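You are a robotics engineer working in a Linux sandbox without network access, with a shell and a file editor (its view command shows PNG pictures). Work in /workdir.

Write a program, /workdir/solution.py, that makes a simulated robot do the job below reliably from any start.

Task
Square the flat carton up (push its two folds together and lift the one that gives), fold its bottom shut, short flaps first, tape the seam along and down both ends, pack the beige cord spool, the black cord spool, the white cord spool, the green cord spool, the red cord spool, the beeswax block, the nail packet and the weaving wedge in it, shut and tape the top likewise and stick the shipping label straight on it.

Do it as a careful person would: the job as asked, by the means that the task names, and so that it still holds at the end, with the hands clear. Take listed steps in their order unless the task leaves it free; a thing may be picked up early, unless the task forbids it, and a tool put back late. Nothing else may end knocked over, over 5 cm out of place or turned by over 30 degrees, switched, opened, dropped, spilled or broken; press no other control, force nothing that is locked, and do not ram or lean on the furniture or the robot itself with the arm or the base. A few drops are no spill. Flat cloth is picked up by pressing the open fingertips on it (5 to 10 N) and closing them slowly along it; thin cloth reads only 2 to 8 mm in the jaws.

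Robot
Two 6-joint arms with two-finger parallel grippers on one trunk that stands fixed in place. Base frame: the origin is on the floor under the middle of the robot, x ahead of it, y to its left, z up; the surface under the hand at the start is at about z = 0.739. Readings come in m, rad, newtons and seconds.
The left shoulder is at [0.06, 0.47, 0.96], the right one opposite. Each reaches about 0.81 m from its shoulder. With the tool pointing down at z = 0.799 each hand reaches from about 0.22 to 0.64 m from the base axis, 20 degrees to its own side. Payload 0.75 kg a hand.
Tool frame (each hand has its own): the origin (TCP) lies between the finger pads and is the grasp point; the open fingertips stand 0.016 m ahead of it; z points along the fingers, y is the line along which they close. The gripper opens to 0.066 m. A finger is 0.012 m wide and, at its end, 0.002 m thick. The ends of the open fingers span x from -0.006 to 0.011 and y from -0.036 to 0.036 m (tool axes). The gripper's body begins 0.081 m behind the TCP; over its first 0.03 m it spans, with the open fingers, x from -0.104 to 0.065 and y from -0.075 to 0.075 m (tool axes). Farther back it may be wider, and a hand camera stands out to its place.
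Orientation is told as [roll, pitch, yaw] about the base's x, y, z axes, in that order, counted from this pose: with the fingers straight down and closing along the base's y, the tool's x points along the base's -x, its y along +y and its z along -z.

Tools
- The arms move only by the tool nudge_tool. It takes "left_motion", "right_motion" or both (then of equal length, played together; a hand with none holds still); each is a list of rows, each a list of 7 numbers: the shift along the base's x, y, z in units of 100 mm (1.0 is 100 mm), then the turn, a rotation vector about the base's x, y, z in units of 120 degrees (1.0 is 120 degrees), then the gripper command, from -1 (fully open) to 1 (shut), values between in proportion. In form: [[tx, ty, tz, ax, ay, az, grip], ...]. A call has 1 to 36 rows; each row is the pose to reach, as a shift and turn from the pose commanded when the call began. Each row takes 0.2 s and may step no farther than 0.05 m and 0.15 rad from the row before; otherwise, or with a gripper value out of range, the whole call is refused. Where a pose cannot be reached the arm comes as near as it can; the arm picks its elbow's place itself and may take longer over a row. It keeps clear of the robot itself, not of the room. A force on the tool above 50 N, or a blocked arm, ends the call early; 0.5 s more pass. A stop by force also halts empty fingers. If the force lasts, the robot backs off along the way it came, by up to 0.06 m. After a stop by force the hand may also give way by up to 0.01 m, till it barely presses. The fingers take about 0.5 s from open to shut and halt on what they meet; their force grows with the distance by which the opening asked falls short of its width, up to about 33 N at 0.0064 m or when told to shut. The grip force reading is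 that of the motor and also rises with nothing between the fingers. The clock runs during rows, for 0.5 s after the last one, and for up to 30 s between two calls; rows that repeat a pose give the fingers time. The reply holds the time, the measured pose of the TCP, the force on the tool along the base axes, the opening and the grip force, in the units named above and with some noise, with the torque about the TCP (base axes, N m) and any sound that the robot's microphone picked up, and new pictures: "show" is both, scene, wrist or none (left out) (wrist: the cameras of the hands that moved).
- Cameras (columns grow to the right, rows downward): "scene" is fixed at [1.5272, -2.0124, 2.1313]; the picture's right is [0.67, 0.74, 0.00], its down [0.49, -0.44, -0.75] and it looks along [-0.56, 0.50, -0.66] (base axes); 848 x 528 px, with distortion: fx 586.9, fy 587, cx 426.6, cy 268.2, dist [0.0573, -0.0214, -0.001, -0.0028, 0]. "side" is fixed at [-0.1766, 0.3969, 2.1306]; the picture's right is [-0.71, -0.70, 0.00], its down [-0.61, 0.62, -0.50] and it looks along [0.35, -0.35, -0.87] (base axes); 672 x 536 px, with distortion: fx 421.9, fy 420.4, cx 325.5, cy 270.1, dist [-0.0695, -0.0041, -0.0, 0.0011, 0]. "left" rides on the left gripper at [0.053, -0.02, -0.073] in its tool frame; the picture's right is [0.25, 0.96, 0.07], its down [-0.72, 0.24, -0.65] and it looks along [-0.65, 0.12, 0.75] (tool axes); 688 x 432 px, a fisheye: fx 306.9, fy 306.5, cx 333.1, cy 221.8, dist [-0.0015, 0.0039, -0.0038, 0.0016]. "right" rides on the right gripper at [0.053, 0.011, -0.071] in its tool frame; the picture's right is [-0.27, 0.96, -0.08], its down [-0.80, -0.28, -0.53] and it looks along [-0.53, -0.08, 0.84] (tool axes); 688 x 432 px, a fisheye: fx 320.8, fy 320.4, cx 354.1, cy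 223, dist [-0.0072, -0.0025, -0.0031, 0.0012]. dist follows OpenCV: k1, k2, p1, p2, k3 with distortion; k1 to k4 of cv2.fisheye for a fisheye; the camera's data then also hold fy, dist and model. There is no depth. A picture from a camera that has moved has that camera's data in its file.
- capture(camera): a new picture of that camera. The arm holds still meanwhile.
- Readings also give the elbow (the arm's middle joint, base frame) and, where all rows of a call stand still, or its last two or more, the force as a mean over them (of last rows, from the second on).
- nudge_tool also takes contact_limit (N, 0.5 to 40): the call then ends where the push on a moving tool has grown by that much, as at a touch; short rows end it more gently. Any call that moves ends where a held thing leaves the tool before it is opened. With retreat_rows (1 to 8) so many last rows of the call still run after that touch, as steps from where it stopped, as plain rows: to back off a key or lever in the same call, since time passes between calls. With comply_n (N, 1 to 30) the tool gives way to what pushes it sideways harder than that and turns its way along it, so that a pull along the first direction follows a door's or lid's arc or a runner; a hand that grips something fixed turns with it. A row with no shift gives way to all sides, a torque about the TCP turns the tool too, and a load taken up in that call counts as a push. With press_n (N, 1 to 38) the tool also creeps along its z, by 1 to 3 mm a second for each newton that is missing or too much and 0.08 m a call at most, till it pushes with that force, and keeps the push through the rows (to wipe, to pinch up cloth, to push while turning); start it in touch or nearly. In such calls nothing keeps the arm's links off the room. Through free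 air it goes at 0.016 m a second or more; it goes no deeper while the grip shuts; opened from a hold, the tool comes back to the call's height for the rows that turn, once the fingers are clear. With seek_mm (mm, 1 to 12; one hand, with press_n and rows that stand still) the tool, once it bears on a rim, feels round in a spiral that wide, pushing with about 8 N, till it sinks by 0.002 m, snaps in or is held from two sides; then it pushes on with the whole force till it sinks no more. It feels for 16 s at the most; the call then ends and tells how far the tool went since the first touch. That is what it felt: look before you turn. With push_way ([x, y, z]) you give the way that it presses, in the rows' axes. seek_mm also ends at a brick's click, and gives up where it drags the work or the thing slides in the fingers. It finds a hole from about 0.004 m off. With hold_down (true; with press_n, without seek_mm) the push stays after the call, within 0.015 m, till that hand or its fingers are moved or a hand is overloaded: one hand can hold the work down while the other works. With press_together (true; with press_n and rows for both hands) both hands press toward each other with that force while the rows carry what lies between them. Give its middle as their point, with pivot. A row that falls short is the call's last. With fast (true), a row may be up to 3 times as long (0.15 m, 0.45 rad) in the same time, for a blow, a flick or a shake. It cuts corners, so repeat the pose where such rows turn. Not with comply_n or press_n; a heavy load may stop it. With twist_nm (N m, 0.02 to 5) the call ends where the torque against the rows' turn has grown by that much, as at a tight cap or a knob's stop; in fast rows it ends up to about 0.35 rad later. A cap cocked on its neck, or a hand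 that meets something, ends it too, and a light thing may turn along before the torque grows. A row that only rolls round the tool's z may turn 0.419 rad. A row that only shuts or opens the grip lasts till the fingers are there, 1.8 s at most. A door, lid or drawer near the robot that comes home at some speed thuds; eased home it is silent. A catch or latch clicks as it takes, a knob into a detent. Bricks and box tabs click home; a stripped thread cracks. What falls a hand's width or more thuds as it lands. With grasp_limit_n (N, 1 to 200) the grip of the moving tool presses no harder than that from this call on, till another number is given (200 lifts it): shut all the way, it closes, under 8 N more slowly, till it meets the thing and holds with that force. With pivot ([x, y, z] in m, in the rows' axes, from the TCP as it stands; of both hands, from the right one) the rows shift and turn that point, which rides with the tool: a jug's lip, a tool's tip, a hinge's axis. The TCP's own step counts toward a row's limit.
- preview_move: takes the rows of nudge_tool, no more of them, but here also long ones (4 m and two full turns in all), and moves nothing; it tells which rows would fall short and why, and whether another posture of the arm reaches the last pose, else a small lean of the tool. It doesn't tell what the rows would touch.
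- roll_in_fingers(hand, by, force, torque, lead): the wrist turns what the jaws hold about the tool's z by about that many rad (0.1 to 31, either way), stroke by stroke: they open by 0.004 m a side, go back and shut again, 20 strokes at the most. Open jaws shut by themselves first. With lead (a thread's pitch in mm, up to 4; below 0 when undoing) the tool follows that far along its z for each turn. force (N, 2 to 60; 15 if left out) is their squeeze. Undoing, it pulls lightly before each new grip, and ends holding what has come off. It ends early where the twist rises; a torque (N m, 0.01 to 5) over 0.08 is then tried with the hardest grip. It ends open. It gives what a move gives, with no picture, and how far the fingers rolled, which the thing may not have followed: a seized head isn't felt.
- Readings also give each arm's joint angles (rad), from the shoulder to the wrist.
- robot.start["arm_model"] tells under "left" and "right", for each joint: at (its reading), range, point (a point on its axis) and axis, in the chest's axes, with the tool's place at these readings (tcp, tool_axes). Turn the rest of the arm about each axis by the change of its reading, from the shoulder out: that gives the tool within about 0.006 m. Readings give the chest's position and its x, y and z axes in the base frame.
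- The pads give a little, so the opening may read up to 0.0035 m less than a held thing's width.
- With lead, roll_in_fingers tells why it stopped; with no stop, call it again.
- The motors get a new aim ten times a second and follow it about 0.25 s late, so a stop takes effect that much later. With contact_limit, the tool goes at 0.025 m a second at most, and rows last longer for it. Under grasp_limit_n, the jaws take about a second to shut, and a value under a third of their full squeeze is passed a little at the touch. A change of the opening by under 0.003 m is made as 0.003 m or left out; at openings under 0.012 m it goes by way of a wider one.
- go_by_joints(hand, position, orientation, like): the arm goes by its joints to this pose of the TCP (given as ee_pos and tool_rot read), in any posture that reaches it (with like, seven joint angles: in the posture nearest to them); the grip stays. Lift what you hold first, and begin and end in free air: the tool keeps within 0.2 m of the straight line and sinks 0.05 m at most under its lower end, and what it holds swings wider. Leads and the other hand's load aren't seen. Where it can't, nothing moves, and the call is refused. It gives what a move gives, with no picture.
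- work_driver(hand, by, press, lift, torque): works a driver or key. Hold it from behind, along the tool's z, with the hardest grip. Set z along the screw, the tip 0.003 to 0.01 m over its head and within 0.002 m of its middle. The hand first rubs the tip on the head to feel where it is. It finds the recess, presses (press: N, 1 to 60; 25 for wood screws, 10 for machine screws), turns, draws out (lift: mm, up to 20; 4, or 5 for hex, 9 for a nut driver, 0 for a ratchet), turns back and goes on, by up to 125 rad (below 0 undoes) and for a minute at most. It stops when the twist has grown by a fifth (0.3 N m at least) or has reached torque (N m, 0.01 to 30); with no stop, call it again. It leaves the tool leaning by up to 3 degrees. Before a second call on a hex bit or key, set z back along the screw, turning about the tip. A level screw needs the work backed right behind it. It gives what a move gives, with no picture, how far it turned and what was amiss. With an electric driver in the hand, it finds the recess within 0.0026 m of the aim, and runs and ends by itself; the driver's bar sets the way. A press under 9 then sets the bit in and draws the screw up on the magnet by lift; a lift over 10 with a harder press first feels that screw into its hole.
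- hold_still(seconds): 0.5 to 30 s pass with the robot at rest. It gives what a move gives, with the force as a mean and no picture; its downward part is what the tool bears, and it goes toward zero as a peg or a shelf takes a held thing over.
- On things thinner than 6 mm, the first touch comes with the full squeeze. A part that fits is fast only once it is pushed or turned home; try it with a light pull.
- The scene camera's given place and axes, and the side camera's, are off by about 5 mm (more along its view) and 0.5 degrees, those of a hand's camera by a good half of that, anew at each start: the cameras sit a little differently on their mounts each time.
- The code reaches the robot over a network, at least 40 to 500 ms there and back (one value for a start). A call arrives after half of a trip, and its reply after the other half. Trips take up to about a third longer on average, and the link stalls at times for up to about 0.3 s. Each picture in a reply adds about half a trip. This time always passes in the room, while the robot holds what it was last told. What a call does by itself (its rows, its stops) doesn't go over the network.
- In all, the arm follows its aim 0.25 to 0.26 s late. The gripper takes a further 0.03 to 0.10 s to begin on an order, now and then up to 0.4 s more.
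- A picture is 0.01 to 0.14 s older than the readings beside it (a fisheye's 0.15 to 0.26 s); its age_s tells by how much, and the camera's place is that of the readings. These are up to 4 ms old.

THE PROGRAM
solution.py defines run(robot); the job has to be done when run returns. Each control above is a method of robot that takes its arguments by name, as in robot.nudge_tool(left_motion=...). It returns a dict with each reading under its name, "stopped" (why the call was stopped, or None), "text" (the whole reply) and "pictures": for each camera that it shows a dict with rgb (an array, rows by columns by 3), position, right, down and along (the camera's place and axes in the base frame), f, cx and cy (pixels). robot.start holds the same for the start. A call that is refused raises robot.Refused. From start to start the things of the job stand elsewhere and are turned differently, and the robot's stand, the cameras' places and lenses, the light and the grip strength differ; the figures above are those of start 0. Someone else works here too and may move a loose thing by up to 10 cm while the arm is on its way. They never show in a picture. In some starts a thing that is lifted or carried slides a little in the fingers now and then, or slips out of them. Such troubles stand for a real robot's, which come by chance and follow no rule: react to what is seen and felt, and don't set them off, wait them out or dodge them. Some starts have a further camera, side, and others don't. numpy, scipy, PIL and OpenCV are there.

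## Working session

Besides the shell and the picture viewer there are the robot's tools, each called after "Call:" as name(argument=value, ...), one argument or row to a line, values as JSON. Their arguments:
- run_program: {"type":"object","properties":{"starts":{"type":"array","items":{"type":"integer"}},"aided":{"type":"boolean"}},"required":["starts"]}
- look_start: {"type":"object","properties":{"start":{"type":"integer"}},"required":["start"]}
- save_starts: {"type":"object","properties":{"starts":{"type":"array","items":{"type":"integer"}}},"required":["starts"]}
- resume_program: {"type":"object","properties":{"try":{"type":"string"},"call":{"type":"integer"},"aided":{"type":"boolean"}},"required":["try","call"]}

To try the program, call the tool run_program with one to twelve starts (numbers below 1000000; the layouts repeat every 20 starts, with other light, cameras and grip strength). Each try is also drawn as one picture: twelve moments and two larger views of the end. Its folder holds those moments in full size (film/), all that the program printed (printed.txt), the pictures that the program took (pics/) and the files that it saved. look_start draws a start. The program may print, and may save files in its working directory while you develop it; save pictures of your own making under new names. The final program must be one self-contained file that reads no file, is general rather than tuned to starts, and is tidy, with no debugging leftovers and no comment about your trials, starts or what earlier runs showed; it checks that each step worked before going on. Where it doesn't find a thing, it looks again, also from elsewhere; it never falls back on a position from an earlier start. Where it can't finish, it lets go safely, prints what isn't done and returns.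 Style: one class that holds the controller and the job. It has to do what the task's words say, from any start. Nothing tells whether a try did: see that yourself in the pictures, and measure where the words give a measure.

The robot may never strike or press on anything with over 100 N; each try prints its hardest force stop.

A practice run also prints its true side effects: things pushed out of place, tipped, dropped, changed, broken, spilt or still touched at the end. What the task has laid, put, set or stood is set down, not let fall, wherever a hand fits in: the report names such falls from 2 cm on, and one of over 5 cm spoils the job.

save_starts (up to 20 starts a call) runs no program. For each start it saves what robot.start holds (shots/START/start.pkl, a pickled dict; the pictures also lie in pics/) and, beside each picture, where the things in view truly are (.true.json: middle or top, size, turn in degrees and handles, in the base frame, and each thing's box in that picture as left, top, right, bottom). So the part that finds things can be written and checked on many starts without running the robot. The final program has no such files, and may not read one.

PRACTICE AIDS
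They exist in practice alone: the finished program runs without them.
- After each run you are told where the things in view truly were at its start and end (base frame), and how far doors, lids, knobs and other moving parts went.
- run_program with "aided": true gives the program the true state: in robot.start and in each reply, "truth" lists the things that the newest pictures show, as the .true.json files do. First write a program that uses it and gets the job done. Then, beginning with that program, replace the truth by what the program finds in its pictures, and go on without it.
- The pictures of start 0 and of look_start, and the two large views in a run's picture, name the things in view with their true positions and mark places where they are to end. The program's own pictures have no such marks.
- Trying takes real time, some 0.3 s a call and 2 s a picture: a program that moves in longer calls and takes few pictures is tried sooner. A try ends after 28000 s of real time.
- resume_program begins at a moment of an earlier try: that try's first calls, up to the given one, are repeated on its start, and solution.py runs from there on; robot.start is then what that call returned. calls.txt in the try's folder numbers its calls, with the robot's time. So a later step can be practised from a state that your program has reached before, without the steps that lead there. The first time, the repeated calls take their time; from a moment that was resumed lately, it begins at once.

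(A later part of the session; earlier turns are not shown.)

```bash
cd /workdir && wc -l dev/src/*.py && ls tries 2>/dev/null | tail -5; ls
```

```text
  256 dev/src/00_head.py
  246 dev/src/10_arm.py
  197 dev/src/20_vision.py
  157 dev/src/30_open.py
   78 dev/src/40_flaps.py
   61 dev/src/50_turn.py
  190 dev/src/60_tape.py
  106 dev/src/70_pack.py
   65 dev/src/75_label.py
   45 dev/src/80_job.py
 1401 total
dev
pics
runs
shots
solution.py
start0
```

```bash
cd /workdir && cat dev/src/60_tape.py
```

```text
    # ------------------------------------------------------------------ the tape gun

    def lying_gun(self, x):
        return gun_faces() @ pointing(x[2], 90, 180).T + [*x[:2], self.table + 0.03]

    def gun_steps(self, place, pitch):
        """The hand's way down to the lying gun, and the gun's way over its nose onto its edge and upright into the air."""
        def turned(yaw, pitch, roll):
            return rot(Z, yaw) @ rot(Y, pitch) @ rot(X, roll) @ pointing(0, 90, 180)

        grasp, yaw = np.array([*place[:2], self.table + 0.03]), place[2]
        nose = grasp + turned(yaw, 0, 0) @ GUN_NOSE
        shift = self.gun[:3]
        noses = [shift + exp_rot(share * self.gun[3:]) @ GUN_NOSE for share in (0, 0.6, 1)]
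        aloft = [Step(nose + 0.06 * Z, turned(-28, 30, 70), noses[2]), Step(np.array([0.5, -0.38, self.table + 0.15]), turned(-35, 90, 90), noses[0])]
        for roll in range(6, 31, 2):
            down = [Step(grasp + (up - 0.01) * Z, turned(yaw, pitch, roll + 30 * up), shift + 0.01 * Z, 0.05) for up in (0.18, 0.055, 0)]
            rise = [Step(nose, turned(*angles), at) for angles, at in zip(((yaw, 0, roll), (yaw, 3, 25), (yaw / 2 - 14, 7, 60)), noses)] + aloft
            with suppress(Trouble):
                self.posture("right", down + rise)
                return down, rise
        raise Trouble("the tape gun's place is out of reach")

    def with_gun(self, *steps):
        """The hand's steps for steps of the gun, as it now sits in the fingers."""
        twist = self.twist_way * np.interp(self.reading["right_finger_gap"] - self.seated_gap, *PRYING)
        shift, R = self.gun[:3], rot(Z, twist) @ exp_rot(self.gun[3:])
        return [step._replace(R=step.R @ R.T, at=shift + R @ step.at) for step in steps]

    def gun_sits_well(self):
        """Measure how the gun sits in the fingers."""
        views = [self.view("right", fingers=()), self.view("left")]
        p, R = self.pose("right")
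        self.gun, match = max((self.fit(views, redness, lambda x: p + (gun_faces() @ exp_rot(x[3:]).T + x[:3]) @ R.T,
                                        [0.005, 0, slide, 0, pivot, 0], [0.02, 0.003, 0.02, 0.08, 0.15, 0.05], 70)
                               for slide, pivot in ((0.003, -0.05), (0.02, 0), (0.003, -0.4), (0.003, 0.4))), key=lambda choice: choice[1]); log('gun', (self.gun[:3] * 1000).round(), np.degrees(self.gun[3:]).round(), round(match, 2)); self.troll()
        self.seated_gap, self.twist_way = self.reading["right_finger_gap"], 0
        return self.gun[2] < 0.015 and self.gun[0] > -0.008 and abs(self.gun[4]) < 0.25

    def take_gun(self, then):
        """Take the gun by its handle, which seats squarely as the shut fingers are turned on it."""
        views = self.look("right", TOOL_LOOKS[1:])
        self.tools = self.find_tools(views)
        handle = self.tools[1]
        guess = [*(handle.foot + 0.048 * heading(handle.azimuth))[:2], handle.azimuth]
        place, match = self.fit(views, redness, self.lying_gun, guess, [0.02, 0.02, 10], 20); log('gun at', place, round(match, 2))
        if match < 0.5:
            raise Trouble("the tape gun is not to be seen")
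        if self.gun_home is None:
            self.gun_home = place
        down, rise = self.gun_steps(place, SEATING_TURN)
        self.ready("right", down + rise + then)
        self.move(right=down[1], speed=0.12)
        seen, match = self.fit([self.view("right", fingers=())], redness, self.lying_gun, place, [0.01, 0.01, 3], 40); log('hover', seen, round(match, 2))
        if match < 0.25 or norm((seen - place)[:2]) > 0.012:
            raise Trouble("the tape gun has been moved")
        down, rise = self.gun_steps((place + seen) / 2, SEATING_TURN)
        self.move(right=down[2])
        if not 0.016 < self.grip("right", 0, hold=5, grasp_limit_n=200) < 0.034:
            raise Trouble("the fingers missed the tape gun's handle")
        self.has_gun = True; log('gap', self.reading["right_finger_gap"])
        self.move(right=rise[0]._replace(push=-4 * Z), spin=0.1, hold=1); log('gap', self.reading["right_finger_gap"], self.miss('right'))
        self.move(right=rise[1:3], speed=0.08, spin=0.35)
        self.load["right"] = GUN_LOAD; log('gap', self.reading["right_finger_gap"])
        self.move(right=rise[3:], speed=0.08, spin=0.35)

    def return_gun(self):
        self.gun_sits_well()
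        down, rise = self.gun_steps(self.gun_home, 0)
        self.move(right=rise[::-1], speed=0.08, spin=0.35)
        self.has_gun, self.gun, self.load["right"] = False, np.zeros(6), (0.0, 0 * Z)
        self.grip("right", 0.05)
        self.move(right=down[1::-1], speed=0.1)

    # ------------------------------------------------------------------ taping

    def roller(self, along, up, lean, forward=0.0, down=0.0):
        box = self.box
        return Step(box.point(along, 0, BOARD + up), pointing(box.azimuth - 90, 0, -lean), ROLLER, 0, forward * box.s - down * Z)

    def seam_hold(self, up, force=0.0):
        return Step(self.box.point(0.045, 0, BOARD + up), pointing(self.box.azimuth + 180, 50), gap=OPEN, push=-force * Z)

    def side_hold(self, up, force=0.0, forward=0.0):
        box = self.box
        return Step(box.point(0.03, 0.06, BOARD + up), pointing(box.azimuth + 90, 45), gap=OPEN, push=forward * box.s - force * Z)

    def roll(self, *places, speed=0.03, **options):
        self.move(right=self.with_gun(*(self.roller(*place) for place in places)), speed=speed, **options); self.troll(places[-1][2:])

    def roller_place(self):
        """Where the roller has got to: along the seam, across it, and above the carton's top."""
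        (p, R), (step,) = self.pose("right"), self.with_gun(self.roller(0, 0, 0))
        return (p + R @ step.at - step.point) @ rot(Z, self.box.azimuth)

    def stick_to_wall(self, wall, up, lean):
        """Press the roller on an end wall till the tape is heard to take; gives where it touches the wall."""
        end, rips = np.sign(wall), self.sounds.count("rip")
        self.move(right=self.here("right"))
        self.roll((wall, up, lean), (wall, up, lean, -3 * end), hold=1)
        self.twist_way = end
        wall = np.clip(self.roller_place()[0], wall - 0.008, wall + 0.008)
        early = self.sounds.count("rip") > rips
        for force in (5, 6, 6.8, 7.6, 8.5, 10, 11)[early:]:
            self.roll((wall, up, lean, -force * end), left=self.side_hold(0, 16, force / 2) if end > 0 else None, hold=2)
            if self.sounds.count("rip") > rips:
                return wall
        raise Trouble("the tape does not stick to the wall")

    def lay_tape(self):
        """Up the near wall, along the seam and down the far wall, where the gun is tipped onto its blade."""
        top, wall, self.sounds = ROLLER_RADIUS, HALF_LONG + BOARD + ROLLER_RADIUS, ""
        self.roll((-0.156, -0.03, -40), speed=0.06)
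        self.stick_to_wall(self.stick_to_wall(-wall, -0.029, -40), -0.002, -40)
        self.roll((-0.144, -0.002, -40))
        self.roll((-0.144, 0.028, -25), (-0.098, 0.028, 14), speed=0.05)
        self.roll((-0.098, top, 14), (-0.098, top, 14, 0, 7), hold=1)
        top = np.clip(self.roller_place()[2], top - 0.008, top + 0.004)
        self.roll((-0.098, top, 14, 1, 10), (-0.05, top, 14, 2, 10))
        if self.roller_place()[0] < -0.075:
            raise Trouble("the roller is caught")
        self.move(left=[self.seam_hold(0.03), self.side_hold(0.03), self.side_hold(0, 16)], speed=0.08); self.dbg()
        self.roll((0.03, top, 16, 2, 10))
        self.roll((0.122, top, 20, 1, 10), hold=1)
        self.roll((0.113, top, 24, 0, 4), (0.104, top, 64, 0, 4), hold=1)
        edge = np.clip(self.roller_place()[2] - ROLLER_RADIUS, -0.018, 0.008); log('EDGE', round(edge * 1000))
        self.roll((0.11, edge + 0.024, 64), (0.146, edge + 0.022, 66), (0.146, edge, 71), speed=0.05)
        wall = self.stick_to_wall(wall, edge, 71)
        whole, tail = "snap" not in self.sounds, edge - 0.023; log('WHOLE', whole)
        if self.roller_place()[2] > tail:
            wall = self.stick_to_wall(wall, tail, 62)
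        self.sounds = ""
        for lean in range(53, 20, -5):
            self.roll((wall, tail, lean, -5), spin=0.2)
            if "snap" in self.sounds:
                break
        self.roll((wall + 0.004, tail, 45), (0.16, tail + 0.004, 45), left=self.side_hold(0, 8), speed=0.08)
        return whole and "snap" in self.sounds

    def lift_gun(self):
        """Take the roller off the carton and back to where the seam begins."""
        along, _, up = (self.here("right").point - self.box.rim) @ rot(Z, self.box.azimuth)
        beside = 0.012 * np.sign(along) * self.box.s
        steps = [self.here("right", beside + 0.01 * Z), self.here("right", beside + (0.06 - up) * Z)]
        if along > 0:
            steps += self.with_gun(self.roller(along, 0.06, 25), Step(self.box.point(0, -0.03, 0.07), pointing(self.box.azimuth - 90, -15), ROLLER))
        self.move(right=steps + [self.roller(*TAPE_START)], speed=0.1)
        self.taping = False

    def tape_seam(self, side):
        self.bring(*TAPING_PLACES[side])
        self.ready("left", [self.seam_hold(up) for up in (0.1, 0, 0.03)] + [self.side_hold(up) for up in (0.03, 0)])
        self.move(left=[self.seam_hold(0.04, 2), self.seam_hold(0, 14)]); self.dbg()
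        self.take_gun([self.roller(*TAPE_START), self.roller(0.146, -0.01, 71)])
        self.move(right=self.roller(*TAPE_START), speed=0.1)
        if not self.gun_sits_well():
            raise Trouble("the tape gun slid in the fingers")
        self.taping = True
        self.taped = self.lay_tape(); log('SOUNDS', self.sounds)
        self.lift_gun()
        self.move(left=self.side_hold(0.08), speed=0.08)
        self.ready("left", [self.seam_hold(0.08)])
        self.return_gun()

    def shows_tape(self, views):
        """Whether the tape's colour shows all along the seam and down both end walls, wherever they are lit well enough."""
        box, ends = self.box, HALF_LONG + BOARD
        places = [(box.point(along, 0, BOARD), Z) for along in np.linspace(-0.11, 0.11, 12)]
        places += [(box.point(end * ends, 0, -down), end * box.s) for end in (1, -1) for down in (0.015, 0.03)]
        contrasts = []
        for point, normal in places:
            stripes = point + np.add.outer([-0.055, 0, 0.055], np.linspace(-0.012, 0.012, 9))[..., None] * box.n
            colours = [np.median(sample(view.colour, self.project(view, stripes)), 1)
                       for view in views if unit(self.camera(view)[0] - point) @ normal > 0.25]
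            hues = [np.log(colour + 2) @ [1, 0, -1] for colour in colours if colour[1, 0] > 60]
            contrasts.append(np.fmax.reduce([np.nan] + [hue[1] - np.fmin(hue[0], hue[2]) for hue in hues]))
        log('tape', (np.array(contrasts) * 100).round().tolist())
        return not np.any(np.array(contrasts) < 0.2)

    def tape(self, side):
        if not self.taped:
            self.tape_seam(side)
        if self.taped:
            self.bring(*TURNING_PLACE)
            views = self.box_views + [view for hand in HANDS for view in self.look(hand, [WALL_LOOK])]
            self.taped, self.seen_at = False, self.reading["time"]
            if self.flaps.min() > 70 and self.shows_tape(views):
                return
        raise Trouble("the tape does not run along the seam and down both ends")
```

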